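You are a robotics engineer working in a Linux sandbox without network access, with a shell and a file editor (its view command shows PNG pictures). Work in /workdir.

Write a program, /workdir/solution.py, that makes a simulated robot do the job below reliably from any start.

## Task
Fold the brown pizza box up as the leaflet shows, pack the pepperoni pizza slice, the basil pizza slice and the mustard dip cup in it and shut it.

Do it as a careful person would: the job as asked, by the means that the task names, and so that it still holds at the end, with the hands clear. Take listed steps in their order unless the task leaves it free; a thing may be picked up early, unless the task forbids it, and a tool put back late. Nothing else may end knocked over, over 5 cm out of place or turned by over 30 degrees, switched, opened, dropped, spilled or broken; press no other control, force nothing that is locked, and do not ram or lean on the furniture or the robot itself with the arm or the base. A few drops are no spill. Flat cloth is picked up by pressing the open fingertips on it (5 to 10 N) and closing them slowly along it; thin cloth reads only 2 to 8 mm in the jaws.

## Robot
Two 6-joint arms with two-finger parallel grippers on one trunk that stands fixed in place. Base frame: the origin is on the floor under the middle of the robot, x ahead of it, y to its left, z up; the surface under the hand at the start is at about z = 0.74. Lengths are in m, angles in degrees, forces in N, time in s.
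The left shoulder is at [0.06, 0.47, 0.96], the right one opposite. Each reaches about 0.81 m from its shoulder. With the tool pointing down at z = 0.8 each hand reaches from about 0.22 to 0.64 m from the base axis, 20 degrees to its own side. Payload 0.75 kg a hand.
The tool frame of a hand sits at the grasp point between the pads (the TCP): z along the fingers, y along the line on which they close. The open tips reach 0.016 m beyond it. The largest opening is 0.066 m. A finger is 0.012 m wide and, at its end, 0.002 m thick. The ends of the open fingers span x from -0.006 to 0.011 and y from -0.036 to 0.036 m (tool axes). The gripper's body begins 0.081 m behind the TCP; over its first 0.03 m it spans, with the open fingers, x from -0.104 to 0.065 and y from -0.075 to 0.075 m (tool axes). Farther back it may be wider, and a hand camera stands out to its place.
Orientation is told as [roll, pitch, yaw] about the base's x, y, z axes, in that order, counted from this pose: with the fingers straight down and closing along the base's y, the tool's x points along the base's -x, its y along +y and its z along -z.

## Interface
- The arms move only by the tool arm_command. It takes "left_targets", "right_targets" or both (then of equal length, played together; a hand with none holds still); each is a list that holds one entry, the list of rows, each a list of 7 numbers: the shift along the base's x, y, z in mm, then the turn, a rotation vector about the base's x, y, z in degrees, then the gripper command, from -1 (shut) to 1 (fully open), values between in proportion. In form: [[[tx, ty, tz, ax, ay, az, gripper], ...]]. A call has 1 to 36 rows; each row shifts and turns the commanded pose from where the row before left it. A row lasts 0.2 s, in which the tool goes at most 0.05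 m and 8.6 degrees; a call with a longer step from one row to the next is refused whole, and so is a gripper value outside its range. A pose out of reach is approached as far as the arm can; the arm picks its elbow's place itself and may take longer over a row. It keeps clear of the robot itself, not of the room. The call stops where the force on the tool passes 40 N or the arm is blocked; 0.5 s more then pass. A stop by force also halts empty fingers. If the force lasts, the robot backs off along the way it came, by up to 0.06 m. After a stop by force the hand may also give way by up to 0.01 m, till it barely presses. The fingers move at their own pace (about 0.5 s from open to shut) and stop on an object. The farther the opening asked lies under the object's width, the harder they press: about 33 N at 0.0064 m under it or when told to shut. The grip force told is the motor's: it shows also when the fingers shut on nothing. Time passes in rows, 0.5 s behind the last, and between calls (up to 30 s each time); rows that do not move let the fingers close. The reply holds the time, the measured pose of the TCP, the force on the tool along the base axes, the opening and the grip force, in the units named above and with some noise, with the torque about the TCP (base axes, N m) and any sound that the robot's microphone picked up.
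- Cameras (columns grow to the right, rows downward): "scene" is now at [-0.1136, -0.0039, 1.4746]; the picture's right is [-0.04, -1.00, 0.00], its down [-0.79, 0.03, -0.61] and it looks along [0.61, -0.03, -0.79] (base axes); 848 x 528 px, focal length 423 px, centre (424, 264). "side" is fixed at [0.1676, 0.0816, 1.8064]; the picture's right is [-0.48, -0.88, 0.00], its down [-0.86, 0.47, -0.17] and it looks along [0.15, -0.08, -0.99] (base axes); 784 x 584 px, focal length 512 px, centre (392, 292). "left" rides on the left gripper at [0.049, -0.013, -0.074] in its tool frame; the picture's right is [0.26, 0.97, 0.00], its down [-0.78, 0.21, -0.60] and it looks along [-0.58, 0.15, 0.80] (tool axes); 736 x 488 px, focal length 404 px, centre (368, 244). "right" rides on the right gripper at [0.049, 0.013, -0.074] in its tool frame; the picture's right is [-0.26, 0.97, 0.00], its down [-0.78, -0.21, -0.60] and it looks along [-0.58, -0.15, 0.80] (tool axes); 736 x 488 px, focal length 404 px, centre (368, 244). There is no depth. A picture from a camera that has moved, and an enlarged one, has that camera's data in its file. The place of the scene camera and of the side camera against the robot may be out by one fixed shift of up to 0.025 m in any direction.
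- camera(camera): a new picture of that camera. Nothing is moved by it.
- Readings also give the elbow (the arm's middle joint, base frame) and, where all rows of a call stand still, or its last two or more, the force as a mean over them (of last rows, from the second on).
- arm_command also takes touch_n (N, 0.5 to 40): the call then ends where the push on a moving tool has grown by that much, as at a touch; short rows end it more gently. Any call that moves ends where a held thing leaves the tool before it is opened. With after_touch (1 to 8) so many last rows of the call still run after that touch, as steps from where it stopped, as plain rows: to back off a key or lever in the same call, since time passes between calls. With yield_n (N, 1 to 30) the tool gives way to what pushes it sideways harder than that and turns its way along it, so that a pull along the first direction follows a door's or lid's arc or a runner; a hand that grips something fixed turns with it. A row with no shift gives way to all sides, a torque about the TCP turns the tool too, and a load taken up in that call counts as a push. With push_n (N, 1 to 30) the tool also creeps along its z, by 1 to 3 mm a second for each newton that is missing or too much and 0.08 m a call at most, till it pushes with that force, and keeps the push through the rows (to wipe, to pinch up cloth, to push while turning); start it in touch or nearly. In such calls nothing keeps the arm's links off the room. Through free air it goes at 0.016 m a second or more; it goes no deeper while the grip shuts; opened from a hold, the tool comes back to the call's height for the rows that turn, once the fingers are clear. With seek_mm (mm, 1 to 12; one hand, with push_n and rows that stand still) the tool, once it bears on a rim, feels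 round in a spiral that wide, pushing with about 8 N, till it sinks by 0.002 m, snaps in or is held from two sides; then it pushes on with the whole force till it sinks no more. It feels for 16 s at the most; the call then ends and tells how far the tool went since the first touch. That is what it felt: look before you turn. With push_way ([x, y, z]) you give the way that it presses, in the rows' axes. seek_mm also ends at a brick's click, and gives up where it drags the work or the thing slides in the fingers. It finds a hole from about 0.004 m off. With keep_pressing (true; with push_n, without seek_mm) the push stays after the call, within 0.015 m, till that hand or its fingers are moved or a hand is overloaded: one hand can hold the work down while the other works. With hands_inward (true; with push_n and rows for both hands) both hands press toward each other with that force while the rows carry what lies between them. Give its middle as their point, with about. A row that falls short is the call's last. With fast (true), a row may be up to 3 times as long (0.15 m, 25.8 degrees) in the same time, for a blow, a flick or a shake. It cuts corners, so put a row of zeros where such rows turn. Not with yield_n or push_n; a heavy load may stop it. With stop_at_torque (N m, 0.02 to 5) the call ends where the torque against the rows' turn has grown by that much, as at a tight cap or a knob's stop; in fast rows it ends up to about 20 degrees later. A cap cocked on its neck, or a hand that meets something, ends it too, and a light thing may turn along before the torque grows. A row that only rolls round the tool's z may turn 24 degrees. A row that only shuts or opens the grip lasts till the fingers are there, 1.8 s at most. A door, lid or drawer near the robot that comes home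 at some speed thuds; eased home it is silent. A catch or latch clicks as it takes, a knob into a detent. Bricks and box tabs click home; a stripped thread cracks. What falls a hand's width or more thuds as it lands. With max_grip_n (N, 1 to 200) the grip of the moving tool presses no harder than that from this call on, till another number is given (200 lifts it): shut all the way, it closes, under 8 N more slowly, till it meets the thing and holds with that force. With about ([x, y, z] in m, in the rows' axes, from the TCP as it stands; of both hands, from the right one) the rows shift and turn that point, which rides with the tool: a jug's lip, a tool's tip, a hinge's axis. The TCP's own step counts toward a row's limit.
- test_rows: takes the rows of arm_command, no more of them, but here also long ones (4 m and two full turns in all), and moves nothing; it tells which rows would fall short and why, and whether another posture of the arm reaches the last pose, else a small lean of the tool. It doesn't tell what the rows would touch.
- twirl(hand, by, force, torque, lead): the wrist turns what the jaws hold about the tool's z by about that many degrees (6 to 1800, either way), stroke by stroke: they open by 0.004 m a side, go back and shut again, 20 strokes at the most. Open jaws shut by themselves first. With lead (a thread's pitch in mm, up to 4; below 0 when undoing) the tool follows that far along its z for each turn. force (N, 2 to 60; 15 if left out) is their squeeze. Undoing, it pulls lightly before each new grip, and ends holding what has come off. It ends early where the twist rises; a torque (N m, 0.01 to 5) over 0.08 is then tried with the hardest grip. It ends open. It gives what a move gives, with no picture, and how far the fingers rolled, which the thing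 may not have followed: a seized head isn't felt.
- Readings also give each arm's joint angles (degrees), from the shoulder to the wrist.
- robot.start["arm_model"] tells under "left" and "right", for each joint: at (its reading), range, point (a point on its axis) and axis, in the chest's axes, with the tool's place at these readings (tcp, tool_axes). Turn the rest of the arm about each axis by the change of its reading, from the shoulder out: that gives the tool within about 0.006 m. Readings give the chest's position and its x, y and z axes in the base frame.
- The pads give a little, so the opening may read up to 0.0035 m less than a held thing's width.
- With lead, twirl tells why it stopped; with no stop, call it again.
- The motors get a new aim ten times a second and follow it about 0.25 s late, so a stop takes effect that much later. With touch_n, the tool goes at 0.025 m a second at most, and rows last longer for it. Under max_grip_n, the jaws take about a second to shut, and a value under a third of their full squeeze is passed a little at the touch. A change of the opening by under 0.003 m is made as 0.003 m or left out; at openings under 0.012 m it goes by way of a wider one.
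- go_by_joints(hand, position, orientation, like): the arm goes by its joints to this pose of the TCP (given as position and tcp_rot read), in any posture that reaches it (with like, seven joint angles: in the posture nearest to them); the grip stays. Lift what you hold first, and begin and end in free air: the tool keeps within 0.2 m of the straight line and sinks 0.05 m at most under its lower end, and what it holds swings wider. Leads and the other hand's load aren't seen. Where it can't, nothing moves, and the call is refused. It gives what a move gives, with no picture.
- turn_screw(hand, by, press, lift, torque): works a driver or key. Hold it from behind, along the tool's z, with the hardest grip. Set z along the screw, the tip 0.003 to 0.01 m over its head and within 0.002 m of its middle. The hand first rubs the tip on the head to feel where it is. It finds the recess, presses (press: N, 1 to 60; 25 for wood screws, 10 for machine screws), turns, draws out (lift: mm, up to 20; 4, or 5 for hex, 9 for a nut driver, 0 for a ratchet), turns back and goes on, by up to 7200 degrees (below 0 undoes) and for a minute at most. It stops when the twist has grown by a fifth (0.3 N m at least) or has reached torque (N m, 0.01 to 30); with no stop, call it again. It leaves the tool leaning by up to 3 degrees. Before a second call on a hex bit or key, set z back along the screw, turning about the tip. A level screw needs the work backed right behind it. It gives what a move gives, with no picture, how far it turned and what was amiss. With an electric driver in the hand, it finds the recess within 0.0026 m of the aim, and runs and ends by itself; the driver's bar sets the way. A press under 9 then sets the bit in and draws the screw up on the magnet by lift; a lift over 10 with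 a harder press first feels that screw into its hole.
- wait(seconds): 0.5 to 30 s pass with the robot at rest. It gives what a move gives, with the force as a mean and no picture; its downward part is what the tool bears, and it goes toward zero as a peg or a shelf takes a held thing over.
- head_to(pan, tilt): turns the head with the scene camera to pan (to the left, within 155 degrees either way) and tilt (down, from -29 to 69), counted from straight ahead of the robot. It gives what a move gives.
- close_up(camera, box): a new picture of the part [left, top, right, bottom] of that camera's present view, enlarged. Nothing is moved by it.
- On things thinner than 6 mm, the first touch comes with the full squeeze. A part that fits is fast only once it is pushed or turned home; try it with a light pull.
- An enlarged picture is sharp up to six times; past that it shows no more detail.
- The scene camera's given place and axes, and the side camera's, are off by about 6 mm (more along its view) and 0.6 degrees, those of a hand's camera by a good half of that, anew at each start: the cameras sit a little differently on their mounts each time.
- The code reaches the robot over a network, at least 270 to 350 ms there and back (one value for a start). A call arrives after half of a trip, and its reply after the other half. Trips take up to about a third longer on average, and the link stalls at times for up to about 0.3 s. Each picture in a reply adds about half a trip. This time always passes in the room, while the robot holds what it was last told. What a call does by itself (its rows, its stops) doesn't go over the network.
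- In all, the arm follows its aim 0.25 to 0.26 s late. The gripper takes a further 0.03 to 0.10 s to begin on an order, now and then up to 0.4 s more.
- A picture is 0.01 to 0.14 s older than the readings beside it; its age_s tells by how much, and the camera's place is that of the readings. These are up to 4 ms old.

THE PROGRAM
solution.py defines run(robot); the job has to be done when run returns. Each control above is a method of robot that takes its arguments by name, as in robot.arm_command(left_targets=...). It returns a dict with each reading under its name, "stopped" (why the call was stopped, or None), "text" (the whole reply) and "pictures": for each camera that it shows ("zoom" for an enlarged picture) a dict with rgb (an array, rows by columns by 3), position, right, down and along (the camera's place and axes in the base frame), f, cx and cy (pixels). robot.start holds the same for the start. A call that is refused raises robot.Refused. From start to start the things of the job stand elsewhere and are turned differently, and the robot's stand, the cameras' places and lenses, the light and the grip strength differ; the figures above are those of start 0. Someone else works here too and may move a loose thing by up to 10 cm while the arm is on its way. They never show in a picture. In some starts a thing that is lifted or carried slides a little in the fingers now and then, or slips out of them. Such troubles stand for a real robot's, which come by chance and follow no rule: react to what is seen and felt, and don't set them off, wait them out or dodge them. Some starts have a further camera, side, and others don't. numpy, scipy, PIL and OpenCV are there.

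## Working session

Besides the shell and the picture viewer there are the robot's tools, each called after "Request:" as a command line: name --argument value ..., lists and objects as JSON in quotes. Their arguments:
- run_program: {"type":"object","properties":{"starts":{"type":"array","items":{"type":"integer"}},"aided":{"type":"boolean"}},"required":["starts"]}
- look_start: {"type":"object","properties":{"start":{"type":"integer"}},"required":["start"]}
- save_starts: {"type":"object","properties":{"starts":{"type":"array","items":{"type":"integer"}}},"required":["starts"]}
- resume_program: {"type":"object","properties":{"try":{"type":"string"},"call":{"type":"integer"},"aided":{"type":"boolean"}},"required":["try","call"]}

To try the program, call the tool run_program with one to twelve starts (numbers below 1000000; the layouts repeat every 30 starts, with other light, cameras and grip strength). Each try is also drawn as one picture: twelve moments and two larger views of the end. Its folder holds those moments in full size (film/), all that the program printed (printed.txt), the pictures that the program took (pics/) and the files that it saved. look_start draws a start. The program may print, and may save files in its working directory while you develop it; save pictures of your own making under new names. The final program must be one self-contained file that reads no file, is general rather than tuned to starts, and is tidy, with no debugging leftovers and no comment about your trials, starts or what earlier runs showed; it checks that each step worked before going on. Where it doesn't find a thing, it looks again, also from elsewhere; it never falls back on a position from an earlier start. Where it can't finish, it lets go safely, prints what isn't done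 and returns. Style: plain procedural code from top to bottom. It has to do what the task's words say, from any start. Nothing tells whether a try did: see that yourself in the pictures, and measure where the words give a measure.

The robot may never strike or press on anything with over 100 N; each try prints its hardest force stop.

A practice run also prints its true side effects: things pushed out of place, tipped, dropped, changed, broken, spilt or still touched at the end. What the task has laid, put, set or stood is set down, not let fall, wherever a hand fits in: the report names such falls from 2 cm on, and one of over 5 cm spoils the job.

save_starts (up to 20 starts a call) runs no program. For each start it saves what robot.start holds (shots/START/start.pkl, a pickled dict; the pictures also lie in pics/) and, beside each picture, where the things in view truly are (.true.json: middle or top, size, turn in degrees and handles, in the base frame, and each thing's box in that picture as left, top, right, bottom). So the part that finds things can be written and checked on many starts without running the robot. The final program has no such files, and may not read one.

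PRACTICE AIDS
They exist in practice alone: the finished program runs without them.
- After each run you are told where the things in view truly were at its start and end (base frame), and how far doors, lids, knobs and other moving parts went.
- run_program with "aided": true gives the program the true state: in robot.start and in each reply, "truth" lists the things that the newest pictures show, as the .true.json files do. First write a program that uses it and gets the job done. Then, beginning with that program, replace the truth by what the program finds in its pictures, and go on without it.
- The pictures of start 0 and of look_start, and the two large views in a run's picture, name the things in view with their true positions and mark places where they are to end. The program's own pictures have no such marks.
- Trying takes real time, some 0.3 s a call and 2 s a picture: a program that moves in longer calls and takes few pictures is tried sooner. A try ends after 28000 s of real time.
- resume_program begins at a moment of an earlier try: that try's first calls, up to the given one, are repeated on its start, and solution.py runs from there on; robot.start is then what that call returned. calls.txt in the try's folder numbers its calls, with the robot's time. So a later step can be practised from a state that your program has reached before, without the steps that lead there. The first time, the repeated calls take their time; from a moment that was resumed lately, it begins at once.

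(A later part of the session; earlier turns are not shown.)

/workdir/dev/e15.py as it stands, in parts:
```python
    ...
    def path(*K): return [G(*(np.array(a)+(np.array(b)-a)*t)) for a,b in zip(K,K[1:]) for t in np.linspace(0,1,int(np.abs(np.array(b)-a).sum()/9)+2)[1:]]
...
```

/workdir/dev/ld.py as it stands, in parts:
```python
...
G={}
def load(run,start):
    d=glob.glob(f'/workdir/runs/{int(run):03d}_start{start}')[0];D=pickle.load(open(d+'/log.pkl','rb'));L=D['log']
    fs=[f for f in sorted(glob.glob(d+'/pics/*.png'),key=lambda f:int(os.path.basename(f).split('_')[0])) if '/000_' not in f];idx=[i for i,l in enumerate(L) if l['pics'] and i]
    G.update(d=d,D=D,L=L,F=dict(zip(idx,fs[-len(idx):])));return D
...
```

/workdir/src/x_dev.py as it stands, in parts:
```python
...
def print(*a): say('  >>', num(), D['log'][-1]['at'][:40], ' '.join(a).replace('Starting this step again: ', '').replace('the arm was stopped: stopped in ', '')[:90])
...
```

```bash
cd /workdir && python - <<'E'
import sys;sys.path.insert(0,'/workdir/dev')
from ld import *
for run,n in [(100,23),(100,24),(100,54),(99,24)]+[(96,k) for k in (163,240,241,244,246,248)]:
    D=load(run,n);L=G['L'];o=[]
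    for st in (2,3,8,9):
        if st+1 in D['ck']:
            a,b=D['ck'][st][0],D['ck'][st+1][0]
            o.append((st,sum('locate' in l['at'] and 'prise' in l['at'] for l in L[a:b])))
    print(run,n,o)
E
python dev/tr.py 100 24 146 196 ls | grep "prise\|engage:10[89]" | cut -c1-140 | head -40; grep -v "arm_command$\|close_up$\|camera$\|wait$" runs/098_start2[34]/calls.txt | head
```

```text
100 23 [(2, 1), (3, 3), (8, 3), (9, 1)]
100 24 [(2, 2), (3, 5), (8, 3), (9, 1)]
100 54 [(2, 1), (3, 4), (8, 3), (9, 1)]
99 24 [(2, 1), (3, 5)]
96 163 [(2, 1), (3, 3), (8, 3), (9, 1)]
96 240 [(2, 2), (3, 3), (8, 3), (9, 1)]
96 241 [(2, 2), (3, 2), (8, 4), (9, 1)]
96 244 [(2, 1), (3, 2), (8, 5), (9, 1)]
96 246 [(2, 3), (3, 2), (8, 3), (9, 1)]
96 248 [(2, 2), (3, 1), (8, 3), (9, 1)]
152 engage:1089  l(147 6 12) lag(-1 1 3) F(1 -1 1) g66 r(-21 -15 5) lag(1 0 -0) F(-1 -1 22) g66 ls=0
153 engage:1090  l(147 5 0) lag(-0 -0 0) F(-2 2 14) g66 r(-21 -15 5) lag(1 0 -0) F(0 2 18) g66 ls=0
154 engage:1092  l(142 6 0) lag(-1 1 -0) F(17 -2 3) g66 r(-21 -15 5) lag(1 0 -0) F(-9 -4 22) g66 ls=0
155 prise:1107  l(109 -5 10) lag(-28 -10 -12) F(6 -1 -2) g66 r(-23 -14 5) lag(-1 1 -0) F(-7 -1 22) g66 ls=0
156 prise:1108  l(153 4 21) lag(-1 -1 1) F(-5 3 0) g66 r(-22 -14 5) lag(-0 1 0) F(1 -0 23) g66 ls=0
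158 engage:1089  l(147 4 10) lag(-1 -1 1) F(1 -1 2) g66 r(-20 -15 5) lag(-0 1 0) F(2 -1 22) g66 ls=0
159 engage:1090  l(149 3 0) lag(1 -2 0) F(-5 2 12) g65 r(-20 -15 5) lag(-0 1 0) F(1 2 20) g66 ls=0
160 engage:1092  l(142 4 0) lag(-1 -1 0) F(16 -2 4) g66 r(-20 -15 5) lag(-0 1 -0) F(-7 -2 24) g66 ls=-0
161 prise:1107  l(107 -7 9) lag(-30 -12 -13) F(5 -1 -3) g66 r(-21 -14 5) lag(-2 1 -0) F(-9 -4 21) g66 ls=0
162 prise:1108  l(154 4 20) lag(1 0 -0) F(-5 3 0) g66 r(-21 -15 5) lag(-1 1 0) F(-2 -1 23) g66 ls=0
164 engage:1089  l(149 6 9) lag(1 1 0) F(-0 -0 1) g66 r(-18 -15 5) lag(-1 1 0) F(-1 -2 22) g66 ls=0
165 engage:1090  l(147 5 0) lag(-0 0 0) F(-3 4 13) g65 r(-18 -15 5) lag(-1 1 0) F(-1 1 21) g66 ls=0
166 engage:1092  l(142 6 0) lag(-1 1 -0) F(14 -2 3) g66 r(-18 -15 5) lag(-2 2 -0) F(-10 -6 23) g66 ls=0
167 prise:1107  l(104 -9 10) lag(-33 -14 -12) F(4 -2 -2) g66 r(-19 -14 5) lag(-2 2 0) F(-7 -0 21) g66 ls=0
168 prise:1108  l(152 5 20) lag(-1 -0 0) F(-5 2 1) g66 r(-19 -14 5) lag(-2 2 0) F(-3 -2 21) g66 ls=0
170 engage:1089  l(148 5 9) lag(-0 0 -0) F(1 -2 1) g66 r(-17 -16 5) lag(-2 2 0) F(-2 -3 21) g66 ls=0
171 engage:1090  l(149 4 0) lag(1 -1 0) F(-3 3 8) g66 r(-17 -16 5) lag(-2 2 0) F(-2 -1 20) g66 ls=0
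172 engage:1092  l(142 5 -0) lag(-1 -0 -0) F(15 -3 1) g66 r(-17 -16 5) lag(-2 3 0) F(-9 -3 23) g66 ls=0
173 prise:1107  l(104 -10 11) lag(-33 -15 -11) F(4 -1 -2) g66 r(-17 -15 5) lag(-3 3 -0) F(-6 -0 21) g66 ls=1
174 prise:1108  l(154 5 19) lag(-0 -0 -0) F(-3 4 0) g66 r(-17 -15 5) lag(-3 3 -0) F(-2 -1 21) g66 ls=1
176 engage:1089  l(148 4 9) lag(-0 -1 -0) F(0 -1 2) g66 r(-16 -16 5) lag(-3 3 -0) F(-2 -0 20) g66 ls=1
177 engage:1090  l(147 5 0) lag(-1 0 0) F(-3 1 12) g65 r(-16 -16 5) lag(-3 3 -0) F(-1 0 20) g66 ls=1
178 engage:1092  l(142 6 0) lag(-1 1 -0) F(15 -3 4) g66 r(-16 -16 5) lag(-3 3 -0) F(-10 -2 21) g66 ls=1
179 prise:1107  l(135 10 19) lag(-2 5 -3) F(15 -2 -2) g66 r(-17 -15 5) lag(-4 4 -0) F(-7 1 21) g66 ls=24
180 prise:1108  l(153 5 19) lag(-0 -1 -0) F(-4 3 1) g66 r(-17 -15 5) lag(-4 4 -0) F(-1 -1 22) g66 ls=7
182 engage:1089  l(150 62 8) lag(2 2 -1) F(0 -0 1) g66 r(-15 -17 5) lag(-4 4 -0) F(-0 -1 24) g66 ls=7
183 engage:1090  l(146 59 0) lag(-1 -1 0) F(-2 3 12) g65 r(-14 -17 5) lag(-4 4 -0) F(-0 1 22) g66 ls=7
184 engage:1092  l(141 59 1) lag(-2 -1 0) F(10 -2 3) g66 r(-14 -17 5) lag(-4 4 -0) F(-6 -2 22) g66 ls=7
runs/098_start23/calls.txt:2 4.0 s head_to
runs/098_start24/calls.txt:2 4.2 s head_to
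```

```bash
cd /workdir && cat src/[a-w]_*.py > solution.py && cp solution.py keep/v8.py && python -c "import solution" && awk 'length>120' solution.py; wc -l solution.py; diff keep/v7.py keep/v8.py
```

```text
1526 solution.py
1010c1010,1013
<     """Slide and turn the card a little, with a hand on its floor and one on its lid."""
---
>     """Slide and turn the card a little, with a hand on its floor and one on its lid.
> 
>     One hand alone can't turn it; that hand slides it to its place, or outward to where the other reaches it too.
>     """
1017c1020
<                    for lean, bearing in ((12, 90), (25, 90), (25, 125), (36, 125)) for y in ys]
---
>                    for lean, bearing in ((12, 90), (25, 90), (25, 125), (36, 125), (12, 65), (12, 115)) for y in ys]
1024,1025c1027,1028
<     if len(waypoints) == 1 and (length(shift) > 30 or S['lid hand'] in waypoints):
<         twist = 0
---
>     if len(waypoints) == 1:
>         shift, twist = 60 * X @ box_axes(S['yaw']) if length(shift) < 20 and abs(twist) > 8 else shift, 0
```

Request:
run_program --starts '[25,26,27,28,29]'

```text
start 25: the program ran to its end; ended at 1206 s after 490 calls; force stops 0; side effects: none; picture: runs/101_start25/film.png
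truly, at the start (base frame, m): brown pizza box middle [0.401, 0.092, 0.741], turned 161.0 degrees; pepperoni pizza slice middle [0.404, 0.373, 0.75], turned 53.0 degrees; brown pizza box inside top [0.401, 0.091, 0.743], turned 161.0 degrees; basil pizza slice middle [0.548, 0.345, 0.75], turned 36.0 degrees; mustard dip cup middle [0.554, -0.408, 0.754], turned -106.0 degrees; brown pizza box lid middle [0.324, -0.136, 0.741], turned to 0.0 degrees (shut 90.0, open 0.0); brown pizza box back wall middle [0.362, -0.025, 0.741], turned to -0.0 degrees (shut 90.0, open 0.0); brown pizza box left lid wing middle [0.426, -0.174, 0.741], turned to 0.0 degrees (shut 90.0, open 0.0); brown pizza box right lid wing middle [0.221, -0.105, 0.741], turned to 0.0 degrees (shut 90.0, open 0.0); brown pizza box left back ear middle [0.474, -0.062, 0.741], turned to 0.0 degrees (shut 90.0, open 0.0); brown pizza box right back ear middle [0.25, 0.014, 0.741], turned to 0.0 degrees (shut 90.0, open 0.0); brown pizza box lid flap middle [0.288, -0.244, 0.741], turned to 0.0 degrees (shut 90.0, open 0.0); brown pizza box right front ear middle [0.329, 0.248, 0.741], turned to -0.0 degrees (shut 90.0, open 0.0); brown pizza box left side middle [0.513, 0.055, 0.741], turned to 0.0 degrees (shut 90.0, open 0.0); brown pizza box right side middle [0.289, 0.13, 0.741], turned to 0.0 degrees (shut 90.0, open 0.0); brown pizza box front wall middle [0.441, 0.209, 0.741], turned to -0.0 degrees (shut 90.0, open 0.0)
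truly, at the end (base frame, m): brown pizza box middle [0.382, 0.022, 0.741], turned -180.0 degrees; pepperoni pizza slice middle [0.417, 0.05, 0.753], turned 90.0 degrees; brown pizza box inside top [0.382, 0.02, 0.743], turned -180.0 degrees; basil pizza slice middle [0.35, 0.046, 0.753], turned -90.0 degrees; mustard dip cup middle [0.385, -0.031, 0.757], turned -104.0 degrees; brown pizza box wall top middle [0.381, 0.118, 0.79], turned to 88.6 degrees (shut 90.0, open 0.0)
truly, parts that move: brown pizza box lid turns from 90 (shut) to 0 (open) degrees: 0 at the start, 0 to 91.9 on the way, 91.9 at the end; brown pizza box back wall turns from 90 (shut) to 0 (open) degrees: -0 at the start, -0 to 90.5 on the way, 90.5 at the end; brown pizza box left lid wing turns from 90 (shut) to 0 (open) degrees: 0 at the start, 0 to 146.5 on the way, 87.9 at the end; brown pizza box right lid wing turns from 90 (shut) to 0 (open) degrees: 0 at the start, 0 to 147.8 on the way, 88 at the end; brown pizza box left back ear turns from 90 (shut) to 0 (open) degrees: 0 at the start, -62.5 to 164.2 on the way, 90 at the end; brown pizza box right back ear turns from 90 (shut) to 0 (open) degrees: 0 at the start, -48.5 to 162.3 on the way, 90 at the end; brown pizza box lid flap turns from 90 (shut) to 0 (open) degrees: 0 at the start, -26.1 to 126.9 on the way, 87.6 at the end; brown pizza box right front ear turns from 90 (shut) to 0 (open) degrees: -0 at the start, -48.5 to 160.4 on the way, 89.6 at the end
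The box is folded, packed and shut.

start 26: the program ran to its end; ended at 1251 s after 501 calls; force stops 0; side effects: none; picture: runs/101_start26/film.png
truly, at the start (base frame, m): brown pizza box middle [0.46, 0.163, 0.741], turned -176.0 degrees; pepperoni pizza slice middle [0.352, 0.547, 0.75], turned 118.0 degrees; brown pizza box inside top [0.46, 0.162, 0.743], turned -176.0 degrees; basil pizza slice middle [0.479, 0.433, 0.75], turned -41.0 degrees; mustard dip cup middle [0.654, -0.306, 0.754], turned -15.0 degrees; brown pizza box right back ear middle [0.352, 0.032, 0.741], turned to 0.0 degrees (shut 90.0, open 0.0); brown pizza box right lid wing middle [0.371, -0.089, 0.741], turned to 0.0 degrees (shut 90.0, open 0.0); brown pizza box right side middle [0.342, 0.154, 0.741], turned to 0.0 degrees (shut 90.0, open 0.0); brown pizza box back wall middle [0.47, 0.04, 0.741], turned to -0.0 degrees (shut 90.0, open 0.0); brown pizza box lid middle [0.479, -0.077, 0.741], turned to 0.0 degrees (shut 90.0, open 0.0); brown pizza box inner wall middle [0.446, 0.34, 0.741], turned to 0.0 degrees (shut 90.0, open 0.0); brown pizza box wall top middle [0.449, 0.314, 0.741], turned to -0.0 degrees (shut 90.0, open 0.0); brown pizza box right front ear middle [0.333, 0.279, 0.741], turned to -0.0 degrees (shut 90.0, open 0.0); brown pizza box front wall middle [0.451, 0.286, 0.741], turned to -0.0 degrees (shut 90.0, open 0.0); brown pizza box lid flap middle [0.487, -0.19, 0.741], turned to 0.0 degrees (shut 90.0, open 0.0); brown pizza box left back ear middle [0.587, 0.05, 0.741], turned to 0.0 degrees (shut 90.0, open 0.0)
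truly, at the end (base frame, m): brown pizza box middle [0.372, 0.016, 0.741], turned -180.0 degrees; pepperoni pizza slice middle [0.402, 0.043, 0.753], turned 90.0 degrees; brown pizza box inside top [0.372, 0.015, 0.743], turned -180.0 degrees; basil pizza slice middle [0.334, 0.042, 0.753], turned -90.0 degrees; mustard dip cup middle [0.372, -0.038, 0.757], turned -14.0 degrees; brown pizza box wall top middle [0.372, 0.112, 0.79], turned to 88.4 degrees (shut 90.0, open 0.0)
truly, parts that move: brown pizza box right back ear turns from 90 (shut) to 0 (open) degrees: 0 at the start, -53.3 to 163 on the way, 89.5 at the end; brown pizza box right lid wing turns from 90 (shut) to 0 (open) degrees: 0 at the start, -0.4 to 145.5 on the way, 87.8 at the end; brown pizza box right side turns from 90 (shut) to 0 (open) degrees: 0 at the start, 0 to 153 on the way, 89.9 at the end; brown pizza box back wall turns from 90 (shut) to 0 (open) degrees: -0 at the start, -0 to 90.5 on the way, 89.3 at the end; brown pizza box lid turns from 90 (shut) to 0 (open) degrees: 0 at the start, 0 to 92.9 on the way, 92.9 at the end; brown pizza box inner wall turns from 90 (shut) to 0 (open) degrees: 0 at the start, -1.3 to 98.6 on the way, 90.7 at the end; brown pizza box wall top turns from 90 (shut) to 0 (open) degrees: -0 at the start, -0 to 97.8 on the way, 88.4 at the end; brown pizza box right front ear turns from 90 (shut) to 0 (open) degrees: -0 at the start, -53.3 to 163 on the way, 89.6 at the end
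Starting this step again: the pepperoni slice is not in the fingers.
The box is folded, packed and shut.

start 27: the program ran to its end; ended at 1085 s after 425 calls; force stops 0; side effects: none; picture: runs/101_start27/film.png
truly, at the start (base frame, m): brown pizza box middle [0.439, 0.104, 0.741], turned 174.0 degrees; pepperoni pizza slice middle [0.38, 0.392, 0.75], turned -12.0 degrees; brown pizza box inside top [0.439, 0.102, 0.743], turned 174.0 degrees; basil pizza slice middle [0.585, 0.523, 0.75], turned -111.0 degrees; mustard dip cup middle [0.458, -0.345, 0.754], turned 101.0 degrees; brown pizza box right back ear middle [0.308, -0.005, 0.741], turned to 0.0 degrees (shut 90.0, open 0.0); brown pizza box right side middle [0.322, 0.117, 0.741], turned to 0.0 degrees (shut 90.0, open 0.0); brown pizza box right lid wing middle [0.304, -0.127, 0.741], turned to 0.0 degrees (shut 90.0, open 0.0); brown pizza box back wall middle [0.425, -0.019, 0.741], turned to -0.0 degrees (shut 90.0, open 0.0); brown pizza box lid middle [0.412, -0.136, 0.741], turned to 0.0 degrees (shut 90.0, open 0.0); brown pizza box right front ear middle [0.336, 0.241, 0.741], turned to -0.0 degrees (shut 90.0, open 0.0); brown pizza box inner wall middle [0.459, 0.28, 0.741], turned to 0.0 degrees (shut 90.0, open 0.0); brown pizza box left back ear middle [0.543, -0.031, 0.741], turned to 0.0 degrees (shut 90.0, open 0.0); brown pizza box wall top middle [0.456, 0.254, 0.741], turned to -0.0 degrees (shut 90.0, open 0.0); brown pizza box lid flap middle [0.4, -0.249, 0.741], turned to 0.0 degrees (shut 90.0, open 0.0); brown pizza box left lid wing middle [0.52, -0.151, 0.741], turned to 0.0 degrees (shut 90.0, open 0.0)
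truly, at the end (base frame, m): brown pizza box middle [0.369, 0.02, 0.741], turned 180.0 degrees; pepperoni pizza slice middle [0.403, 0.045, 0.753], turned -91.0 degrees; basil pizza slice middle [0.333, 0.047, 0.753], turned -91.0 degrees; mustard dip cup middle [0.368, -0.034, 0.757], turned 104.0 degrees; brown pizza box wall top middle [0.37, 0.116, 0.79], turned to 89.4 degrees (shut 90.0, open 0.0)
truly, parts that move: brown pizza box right back ear turns from 90 (shut) to 0 (open) degrees: 0 at the start, -55.8 to 162.9 on the way, 89.7 at the end; brown pizza box right side turns from 90 (shut) to 0 (open) degrees: 0 at the start, 0 to 153.7 on the way, 90.2 at the end; brown pizza box right lid wing turns from 90 (shut) to 0 (open) degrees: 0 at the start, -0.1 to 145.4 on the way, 87.9 at the end; brown pizza box back wall turns from 90 (shut) to 0 (open) degrees: -0 at the start, -0 to 90.5 on the way, 90.2 at the end; brown pizza box lid turns from 90 (shut) to 0 (open) degrees: 0 at the start, 0 to 92 on the way, 92 at the end; brown pizza box right front ear turns from 90 (shut) to 0 (open) degrees: -0 at the start, -55.9 to 163.1 on the way, 89.6 at the end; brown pizza box inner wall turns from 90 (shut) to 0 (open) degrees: 0 at the start, -1.3 to 105 on the way, 89.7 at the end; brown pizza box left back ear turns from 90 (shut) to 0 (open) degrees: 0 at the start, -68.9 to 160.6 on the way, 89.7 at the end
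The box is folded, packed and shut.

start 28: the program ran to its end; ended at 140 s after 81 calls; force stops 0; side effects: none; picture: runs/101_start28/film.png
truly, at the start (base frame, m): brown pizza box middle [0.474, 0.013, 0.741], turned 171.0 degrees; pepperoni pizza slice middle [0.376, 0.313, 0.75], turned 31.0 degrees; brown pizza box inside top [0.473, 0.012, 0.743], turned 171.0 degrees; basil pizza slice middle [0.735, 0.323, 0.75], turned -19.0 degrees; mustard dip cup middle [0.453, -0.506, 0.754], turned -104.0 degrees; brown pizza box right front ear middle [0.376, 0.155, 0.741], turned to -0.0 degrees (shut 90.0, open 0.0); brown pizza box inner wall middle [0.501, 0.189, 0.741], turned to 0.0 degrees (shut 90.0, open 0.0); brown pizza box wall top middle [0.497, 0.162, 0.741], turned to -0.0 degrees (shut 90.0, open 0.0); brown pizza box front wall middle [0.493, 0.135, 0.741], turned to -0.0 degrees (shut 90.0, open 0.0); brown pizza box right back ear middle [0.338, -0.089, 0.741], turned to 0.0 degrees (shut 90.0, open 0.0); brown pizza box right lid wing middle [0.329, -0.211, 0.741], turned to 0.0 degrees (shut 90.0, open 0.0); brown pizza box back wall middle [0.455, -0.108, 0.741], turned to -0.0 degrees (shut 90.0, open 0.0); brown pizza box lid middle [0.436, -0.225, 0.741], turned to 0.0 degrees (shut 90.0, open 0.0); brown pizza box right side middle [0.357, 0.032, 0.741], turned to 0.0 degrees (shut 90.0, open 0.0); brown pizza box left front ear middle [0.61, 0.119, 0.741], turned to -0.0 degrees (shut 90.0, open 0.0); brown pizza box lid flap middle [0.419, -0.337, 0.741], turned to 0.0 degrees (shut 90.0, open 0.0)
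truly, at the end (base frame, m): brown pizza box middle [0.431, 0.097, 0.742], turned 179.0 degrees; pepperoni pizza slice middle [0.383, 0.42, 0.75], turned 31.0 degrees; brown pizza box inside top [0.431, 0.095, 0.743], turned 179.0 degrees; basil pizza slice middle [0.735, 0.323, 0.75], turned -19.0 degrees; mustard dip cup middle [0.453, -0.506, 0.754], turned -104.0 degrees; brown pizza box inner wall middle [0.434, 0.275, 0.742], turned to -0.0 degrees (shut 90.0, open 0.0); brown pizza box lid flap middle [0.425, -0.258, 0.742], turned to 0.0 degrees (shut 90.0, open 0.0); brown pizza box wall top middle [0.433, 0.248, 0.742], turned to -0.0 degrees (shut 90.0, open 0.0); brown pizza box right front ear middle [0.315, 0.224, 0.742], turned to 0.0 degrees (shut 90.0, open 0.0); brown pizza box front wall middle [0.433, 0.22, 0.742], turned to 0.0 degrees (shut 90.0, open 0.0); brown pizza box left front ear middle [0.551, 0.22, 0.742], turned to 0.0 degrees (shut 90.0, open 0.0); brown pizza box right lid wing middle [0.318, -0.146, 0.742], turned to 0.0 degrees (shut 90.0, open 0.0)
truly, parts that move: brown pizza box right front ear turns from 90 (shut) to 0 (open) degrees: -0 at the start, -0 to -0 on the way, 0 at the end; brown pizza box inner wall turns from 90 (shut) to 0 (open) degrees: 0 at the start, 0 to 0 on the way, -0 at the end; brown pizza box wall top turns from 90 (shut) to 0 (open) degrees: -0 at the start, -0 to -0 on the way, -0 at the end; brown pizza box front wall turns from 90 (shut) to 0 (open) degrees: -0 at the start, -0 to -0 on the way, 0 at the end; brown pizza box right back ear turns from 90 (shut) to 0 (open) degrees: 0 at the start, 0 to 0 on the way, 0 at the end; brown pizza box right lid wing turns from 90 (shut) to 0 (open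) degrees: 0 at the start, 0 to 0 on the way, 0 at the end; brown pizza box back wall turns from 90 (shut) to 0 (open) degrees: -0 at the start, -0 to -0 on the way, -0 at the end; brown pizza box lid turns from 90 (shut) to 0 (open) degrees: 0 at the start, 0 to 0 on the way, 0 at the end
Giving up, as the basil slice was not found. Not done: make room for the folding; fold the near side wall; fold the far side wall; fold the far front ear; fold the near front ear; fold the far back ear; fold the near back ear; fold and lock the front wall; raise the back wall; fold the far wing of the lid; fold the near wing of the lid; fold the flap of the lid; pack the slices and the cup; shut the box

start 29: the program ran to its end; ended at 1175 s after 458 calls; force stops 0; side effects: none; picture: runs/101_start29/film.png
truly, at the start (base frame, m): brown pizza box middle [0.442, 0.172, 0.741], turned 179.0 degrees; pepperoni pizza slice middle [0.501, 0.519, 0.75], turned 43.0 degrees; brown pizza box inside top [0.442, 0.171, 0.743], turned 179.0 degrees; basil pizza slice middle [0.651, 0.15, 0.75], turned 94.0 degrees; mustard dip cup middle [0.479, -0.315, 0.754], turned 16.0 degrees; brown pizza box right lid wing middle [0.328, -0.07, 0.741], turned to 0.0 degrees (shut 90.0, open 0.0); brown pizza box lid middle [0.437, -0.069, 0.741], turned to 0.0 degrees (shut 90.0, open 0.0); brown pizza box right back ear middle [0.322, 0.052, 0.741], turned to 0.0 degrees (shut 90.0, open 0.0); brown pizza box inner wall middle [0.446, 0.35, 0.741], turned to 0.0 degrees (shut 90.0, open 0.0); brown pizza box wall top middle [0.446, 0.323, 0.741], turned to -0.0 degrees (shut 90.0, open 0.0); brown pizza box back wall middle [0.44, 0.049, 0.741], turned to -0.0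 degrees (shut 90.0, open 0.0); brown pizza box front wall middle [0.445, 0.296, 0.741], turned to -0.0 degrees (shut 90.0, open 0.0); brown pizza box lid flap middle [0.434, -0.182, 0.741], turned to 0.0 degrees (shut 90.0, open 0.0); brown pizza box right front ear middle [0.327, 0.3, 0.741], turned to -0.0 degrees (shut 90.0, open 0.0); brown pizza box left front ear middle [0.563, 0.295, 0.741], turned to -0.0 degrees (shut 90.0, open 0.0); brown pizza box left lid wing middle [0.545, -0.075, 0.741], turned to 0.0 degrees (shut 90.0, open 0.0)
truly, at the end (base frame, m): brown pizza box middle [0.369, 0.012, 0.741], turned -179.0 degrees; pepperoni pizza slice middle [0.405, 0.036, 0.753], turned -89.0 degrees; brown pizza box inside top [0.369, 0.011, 0.743], turned -179.0 degrees; basil pizza slice middle [0.334, 0.035, 0.753], turned 91.0 degrees; mustard dip cup middle [0.368, -0.045, 0.757], turned 19.0 degrees; brown pizza box wall top middle [0.368, 0.108, 0.79], turned to 89.2 degrees (shut 90.0, open 0.0)
truly, parts that move: brown pizza box right lid wing turns from 90 (shut) to 0 (open) degrees: 0 at the start, 0 to 145.3 on the way, 87.9 at the end; brown pizza box lid turns from 90 (shut) to 0 (open) degrees: 0 at the start, 0 to 92.2 on the way, 92.2 at the end; brown pizza box right back ear turns from 90 (shut) to 0 (open) degrees: 0 at the start, -43.9 to 163 on the way, 89.7 at the end; brown pizza box inner wall turns from 90 (shut) to 0 (open) degrees: 0 at the start, -1.5 to 100.7 on the way, 90 at the end; brown pizza box wall top turns from 90 (shut) to 0 (open) degrees: -0 at the start, -0 to 98.3 on the way, 89.2 at the end; brown pizza box back wall turns from 90 (shut) to 0 (open) degrees: -0 at the start, -0 to 90.5 on the way, 90.1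 at the end; brown pizza box front wall turns from 90 (shut) to 0 (open) degrees: -0 at the start, -0 to 90.6 on the way, 89.4 at the end; brown pizza box lid flap turns from 90 (shut) to 0 (open) degrees: 0 at the start, -25.5 to 126.8 on the way, 88 at the end
Starting this step again: the basil slice is not in the fingers.
The box is folded, packed and shut.
```

```bash
cd /workdir && ls runs/101_start28 runs/101_start28/pics && cat runs/101_start28/calls.txt | cut -c1-150 | tail -60; cat src/d_items.py
```

```text
runs/101_start28:
calls.txt
film
film.png
pics
printed.txt
solution.py

runs/101_start28/pics:
000_left.json
000_left.png
000_right.json
000_right.png
000_scene.json
000_scene.png
000_side.json
000_side.png
003_scene.json
003_scene.png
004_zoom.json
004_zoom.png
007_left.json
007_left.png
008_right.json
008_right.png
011_left.json
011_left.png
012_right.json
012_right.png
014_left.json
014_left.png
015_right.json
015_right.png
018_left.json
018_left.png
019_right.json
019_right.png
022_left.json
022_left.png
023_right.json
023_right.png
026_left.json
026_left.png
027_right.json
027_right.png
030_left.json
030_left.png
031_right.json
031_right.png
033_left.json
033_left.png
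034_right.json
034_right.png
037_left.json
037_left.png
038_right.json
038_right.png
041_zoom.json
041_zoom.png
042_zoom.json
042_zoom.png
043_scene.json
043_scene.png
044_zoom.json
044_zoom.png
045_zoom.json
045_zoom.png
046_zoom.json
046_zoom.png
047_zoom.json
047_zoom.png
048_zoom.json
048_zoom.png
051_left.json
051_left.png
062_zoom.json
062_zoom.png
065_zoom.json
065_zoom.png
072_zoom.json
072_zoom.png
075_zoom.json
075_zoom.png
082_zoom.json
082_zoom.png
083_zoom.json
083_zoom.png
084_zoom.json
084_zoom.png
085_zoom.json
085_zoom.png
086_zoom.json
086_zoom.png
087_zoom.json
087_zoom.png
088_zoom.json
088_zoom.png
089_zoom.json
089_zoom.png
090_zoom.json
090_zoom.png
093_zoom.json
093_zoom.png
094_zoom.json
094_zoom.png
095_zoom.json
095_zoom.png
096_zoom.json
096_zoom.png
097_zoom.json
097_zoom.png
098_zoom.json
098_zoom.png
22 39.2 s camera
23 44.8 s arm_command
24 45.1 s camera
25 45.6 s camera
26 48.2 s arm_command
27 48.5 s camera
28 49.1 s camera
29 53.2 s arm_command
30 53.5 s camera
31 54.1 s camera
32 58.5 s arm_command
33 58.8 s close_up
34 59.3 s close_up
35 59.9 s camera
36 60.4 s close_up
37 61.1 s close_up
38 61.7 s close_up
39 62.3 s close_up
40 63.3 s close_up
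41 67.6 s arm_command
42 67.9 s camera
43 70.1 s arm_command
44 74.8 s arm_command
45 76.2 s arm_command
46 78.0 s arm_command
47 79.3 s arm_command
48 81.7 s arm_command
49 83.3 s arm_command
50 85.6 s arm_command
51 85.9 s close_up
52 91.3 s arm_command
53 91.6 s close_up
54 94.3 s arm_command
55 98.4 s arm_command
56 100.1 s arm_command
57 106.2 s arm_command
58 106.5 s close_up
59 112.3 s arm_command
60 112.6 s close_up
61 115.3 s arm_command
62 119.4 s arm_command
63 121.0 s arm_command
64 127.3 s arm_command
65 127.6 s close_up
66 128.2 s close_up
67 128.9 s close_up
68 129.6 s close_up
69 130.3 s close_up
70 131.0 s close_up
71 131.7 s close_up
72 132.4 s close_up
73 133.0 s close_up
74 134.4 s arm_command
75 134.7 s close_up
76 135.4 s close_up
77 136.0 s close_up
78 136.8 s close_up
79 137.4 s close_up
80 138.1 s close_up
81 140.1 s arm_command
# ---------------------------------------------------------------- the slices and the cup

SLICES = ('pepperoni slice', 'basil slice')
CUP = 'dip cup'
ITEMS = (*SLICES, CUP)
FOOD_GRIP = 2.5
CARRY_HEIGHT = 36
WALL_CLEARANCE = 67
HANDOVER = np.array([-55, -135, 3.0])


def from_above(view, image, height):
    """An image of the view, redrawn from above at a height with one pixel for each mm."""
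    x, y = np.meshgrid(np.arange(150.0, 900), np.arange(-700.0, 700))
    pixels = project(view, np.dstack([x, y, np.full(x.shape, TABLE_Z + height)])).astype(np.float32)
    return cv2.remap(image, pixels, None, cv2.INTER_LINEAR)


def patches(image, levels, size, fill):
    """The centres and headings of patches of a size that stand out at one of the levels, the best last."""
    found = []
    for level in levels:
        for contour in cv2.findContours((image > level).astype(np.uint8), cv2.RETR_LIST, cv2.CHAIN_APPROX_SIMPLE)[0]:
            centre, sides, a = cv2.minAreaRect(contour)
            misfit = np.abs(np.sort(sides) - size).max()
            if misfit < 4 and abs(cv2.contourArea(cv2.convexHull(contour)) / np.prod(sides) - fill) < 0.06:
                found.append((misfit, np.array([centre[0] + 150, centre[1] - 700, TABLE_Z]),
                              a + 90 * (sides[1] > sides[0])))
    return [patch[1:] for patch in sorted(found, key=lambda patch: -patch[0])]


def spot_items(view):
    """The items in a view, by a slice's cheese, sauce and topping and by the label inside the cup's white rim."""
    found = {}
    red, green, blue = cv2.split(view['rgb'])
    cheese = from_above(view, green * ((view['warmth'] > WARM) | (green > 235)), 20)
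    redness = (red - green) / (red + green + 10)
    grid = np.array([[(x, y, 20) for x in range(-42, 43)] for y in range(-25, 26)])
    for centre, heading in patches(cheese, np.geomspace(50, 245, 20), (44, 97), 0.96):
        pixels = project(view, centre + grid @ turn(Z, heading).T)
        colour, brightness = sample(redness, pixels), sample(green, pixels)
        colour -= np.median(colour[brightness >= np.percentile(brightness, 80)])
        sauce = np.median(colour[[0, 1, 2, -3, -2, -1]], 1).max()
        sausage, leaves = (colour[12:-12] > 0.12).mean(), (colour[12:-12] < -0.04).mean()
        if sauce > 0.1 and (sausage > 0.3 or leaves > 0.06):
            found[SLICES[int(sausage <= 0.3)]] = dict(centre=centre, heading=heading)
    ring = np.array([swung(X, Y, a) for a in range(0, 360, 30)])
    for centre, _ in patches(from_above(view, view['warmth'], 29), np.arange(0.1, 0.7, 0.05), (40, 40), 0.79):
        label, rim = (sample(blue, project(view, centre + 29 * Z + radius * ring)) for radius in (14, 23))
        if np.percentile(rim, 20) > 1.3 * np.median(label):
            found[CUP] = dict(centre=centre, heading=0.0)
    return found


def look_round(centre, half):
    """The items that the head sees in a square round a place on the table."""
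    return spot_items(scene_view(centre + half * np.array([X + Y, X - Y, Y - X, -X - Y])))


def survey():
    """Look the table over for the items."""
    for y in (420, -420, 0):
        S['items'].update(look_round(np.array([470, y, TABLE_Z]), 260))


def find_item(name):
    """Look for an item where it was last seen, then all over the table with the arms out of the way."""
    for attempt in range(4):
        if attempt == 2:
            park(*HANDS)
        if attempt > 0 or name not in S['items']:
            survey()
        found = look_round(S['items'][name]['centre'], 130) if name in S['items'] else {}
        S['items'].update(found)
        if name in found:
            return found[name]
    raise LookupError(f'the {name} was not found')


def strain(hand, waypoints):
    """How awkward the worst of these waypoints is for the arm; over 1 is out of its range."""
    worst = 0
    for waypoint in waypoints:
        q, miss = aim(hand, waypoint)[3:]
        worst = max(worst, miss, (80 - q[2]) / 55, abs(q[3]) / 110, (60 - q[4]) / 40, (q[4] - 70) / 50, abs(q[5]) / 165)
    return worst


def grip_pose(name, centre, heading, grip, lift=0, **more):
    """The waypoint for fingers that hold an item; grip is their pitch, their roll and their way round."""
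    pitch, roll, way = grip
    along = turn(Z, heading) @ leaning(pitch, roll)
    held_at, overlap = (26, 15) if name == CUP else (12, 6 - 0.25 * abs(roll))
    return base_pose(centre + (held_at + lift) * Z + overlap * along, along, way * turn(Z, heading) @ Y, **more)


def choose_grip(hand, name, goal, headings, pitches, rolls):
    """The easiest way to take an item and lay it at the goal: its heading at both ends and the grip."""
    item, options = S['items'][name], []
    for pitch, roll in sorted(((p, r) for p in pitches for r in rolls), key=lambda g: g[0] + 3 * abs(g[1])):
        for start in item['heading'] + np.arange(0, 360, 45 if name == CUP else 180):
            for end in [start + (heading - start + 180) % 360 - 180 for heading in headings] or [start]:
                for grip in ((pitch, roll, 1), (pitch, roll, -1)):
                    way = [grip_pose(name, item['centre'] + t * (goal - item['centre']), start + t * (end - start),
                                     grip, CARRY_HEIGHT * t) for t in (0, 1, 0.33, 0.67)]
                    if strain(hand, way[:2]) < 1:
                        options.append((max(0.75, strain(hand, way)) + abs(end - start) / 900, start, end, grip))
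        if options and min(options)[0] < 0.9:
            break
    if not options or min(options)[0] > 1.2:
        raise RuntimeError(f'the {name} is out of reach')
    return min(options)[1:]


def holds_item(hand):
    """Whether the jaws stand open by an item's width; empty ones close slowly, so a narrow gap is read again."""
    if read_gap(hand) < 44:
        pause(2)
    return 25 < read_gap(hand) < 58


def pick_up(hand, name, goal, *choices):
    """Come over an item, look at it from close by and lift it. Returns its heading at the goal and the grip."""
    centre = S['items'][name]['centre']
    start, end, grip = choose_grip(hand, name, goal, *choices)
    over, near = (grip_pose(name, centre, start, grip, lift, gap=OPEN) for lift in (75, 32))
    move({hand: [over, shifted(near, near['axes'][:, 0] * [28, 28, 0], pace=20), dict(rows=2)]}, free=True)
    item = spot_items(hand_view(hand)).get(name)
    if not item:
        move({hand: over}, free=True)
        item = find_item(name)
    twist = 0 if name == CUP else (item['heading'] - start + 90) % 180 - 90
    if length(item['centre'] - centre) > 30 or abs(twist) > 15:
        raise RuntimeError(f'the {name} has moved')
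    over, near, down, up = (grip_pose(name, item['centre'], start + twist, grip, lift)
                            for lift in (50, 28, 0, CARRY_HEIGHT))
    move({hand: [over, near]}, free=True, pace=15)
    move({hand: [near, down, dict(rows=2), dict(gap=0), dict(rows=4)]}, pace=10, max_grip_n=FOOD_GRIP)
    S['load'] = hand, name, item['centre'], start + twist, grip
    carry(hand, name, [dict(up, pace=15)])
    return end, grip


def carry(hand, name, waypoints):
    """Move a hand, and check that the item is still in it."""
    move({hand: waypoints}, free=True)
    if not holds_item(hand):
        raise RuntimeError(f'the {name} is not in the fingers')


def set_down(hand, name, goal, heading, grip, gap=OPEN):
    """Lower the held item, open the jaws and draw the fingers out."""
    near, down = (grip_pose(name, goal, heading, grip, lift) for lift in (8, 0))
    carry(hand, name, [dict(near, pace=15)])
    move({hand: [near, dict(down, pace=5), dict(rows=1), dict(gap=gap, rows=3)]})
    S['load'] = None
    move({hand: dict(shift=-80 * down['axes'][:, 2], pace=20)}, free=True)


def put_back():
    """Lay an item that is still in the fingers down where it was taken."""
    load, S['load'] = S['load'], None
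    if load and holds_item(load[0]):
        hand = load[0]
        move({hand: [dict(shift=(WALL_CLEARANCE + 6 - tip(hand)[2]) * Z, gap=0),
                     grip_pose(*load[1:], WALL_CLEARANCE)]}, free=True)
        set_down(*load)


def shift_item(hand, name, goal):
    """Move an item to a place on the table or on the flat card."""
    heading, grip = pick_up(hand, name, goal, [], (0, 15, 30, 45), (0, 8, -8, 15, -15))
    start = S['items'][name]['centre']
    corner = np.array([goal[0], start[1], TABLE_Z] if goal[0] < start[0] else [start[0], goal[1], TABLE_Z])
    carry(hand, name, [grip_pose(name, place, heading, grip, CARRY_HEIGHT) for place in (corner, goal)])
    set_down(hand, name, goal, heading, grip)
    park(hand)
    S['items'][name]['centre'] = goal * [1, 1, 0] + TABLE_Z * Z


def item_outline(name, centre):
    """Points round an item's base, were it to lie at this centre."""
    half = 26 if name == CUP else 52.5
    corners = np.array([(x, y, 0) for x in np.linspace(-half, half, 5) for y in (-26, 26)])
    return centre + corners @ turn(Z, S['items'][name]['heading']).T


def distance_between(points, area):
    """How far the nearest of the points lies outside an area's convex hull."""
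    hull = cv2.convexHull(np.float32(area)[:, :2].copy())
    return min(-cv2.pointPolygonTest(hull, (float(x), float(y)), True) for x, y, _ in points)


def free_place(name, side, area):
    """A place for an item on one side of the table, with room round it and outside an area."""
    def merit(place):
        outline = item_outline(name, place)
        room = min(distance_between(outline, area), outline[:, 0].min() - S['table edge'],
                   outline[:, 1].min() - S['table ends'][0], S['table ends'][1] - outline[:, 1].max(),
                   *[distance_between(outline, item_outline(other, item['centre'])) - 10
                     for other, item in S['items'].items() if other != name])
        return min(room, 45) - length(place - S['items'][name]['centre']) / 50

    return max((np.array([x, side * y, TABLE_Z]) for x in range(340, 561, 20) for y in range(380, 561, 20)), key=merit)


def clear_away(name, area):
    """Have the nearer hand lay an item clear of an area, unless it lies so and within easy reach."""
    for _ in range(8):
        centre = find_item(name)['centre']
        hand = HANDS[int(centre[1] < 0)]
        easy = length(centre[:2] - [60, 470 * SIGN[hand]]) < 545 and abs(centre[1]) > 250
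        if easy and distance_between(item_outline(name, centre), area) > 20:
            return
        try_to(shift_item, hand, name, free_place(name, SIGN[hand], area))
    raise LookupError(f'the {name} could not be laid aside')


def fetch(name, area):
    """Bring an item to the front hand's side; from the other side it is handed on by way of the flat back wall."""
    for _ in range(8):
        y = find_item(name)['centre'][1] * S['mirror']
        if y > 250:
            return clear_away(name, area)
        if y < -120:
            try_to(shift_item, S['lid hand'], name, to_world(HANDOVER))
        else:
            try_to(shift_item, S['front hand'], name, free_place(name, S['mirror'], area))
    raise LookupError(f'the {name} could not be fetched')
```

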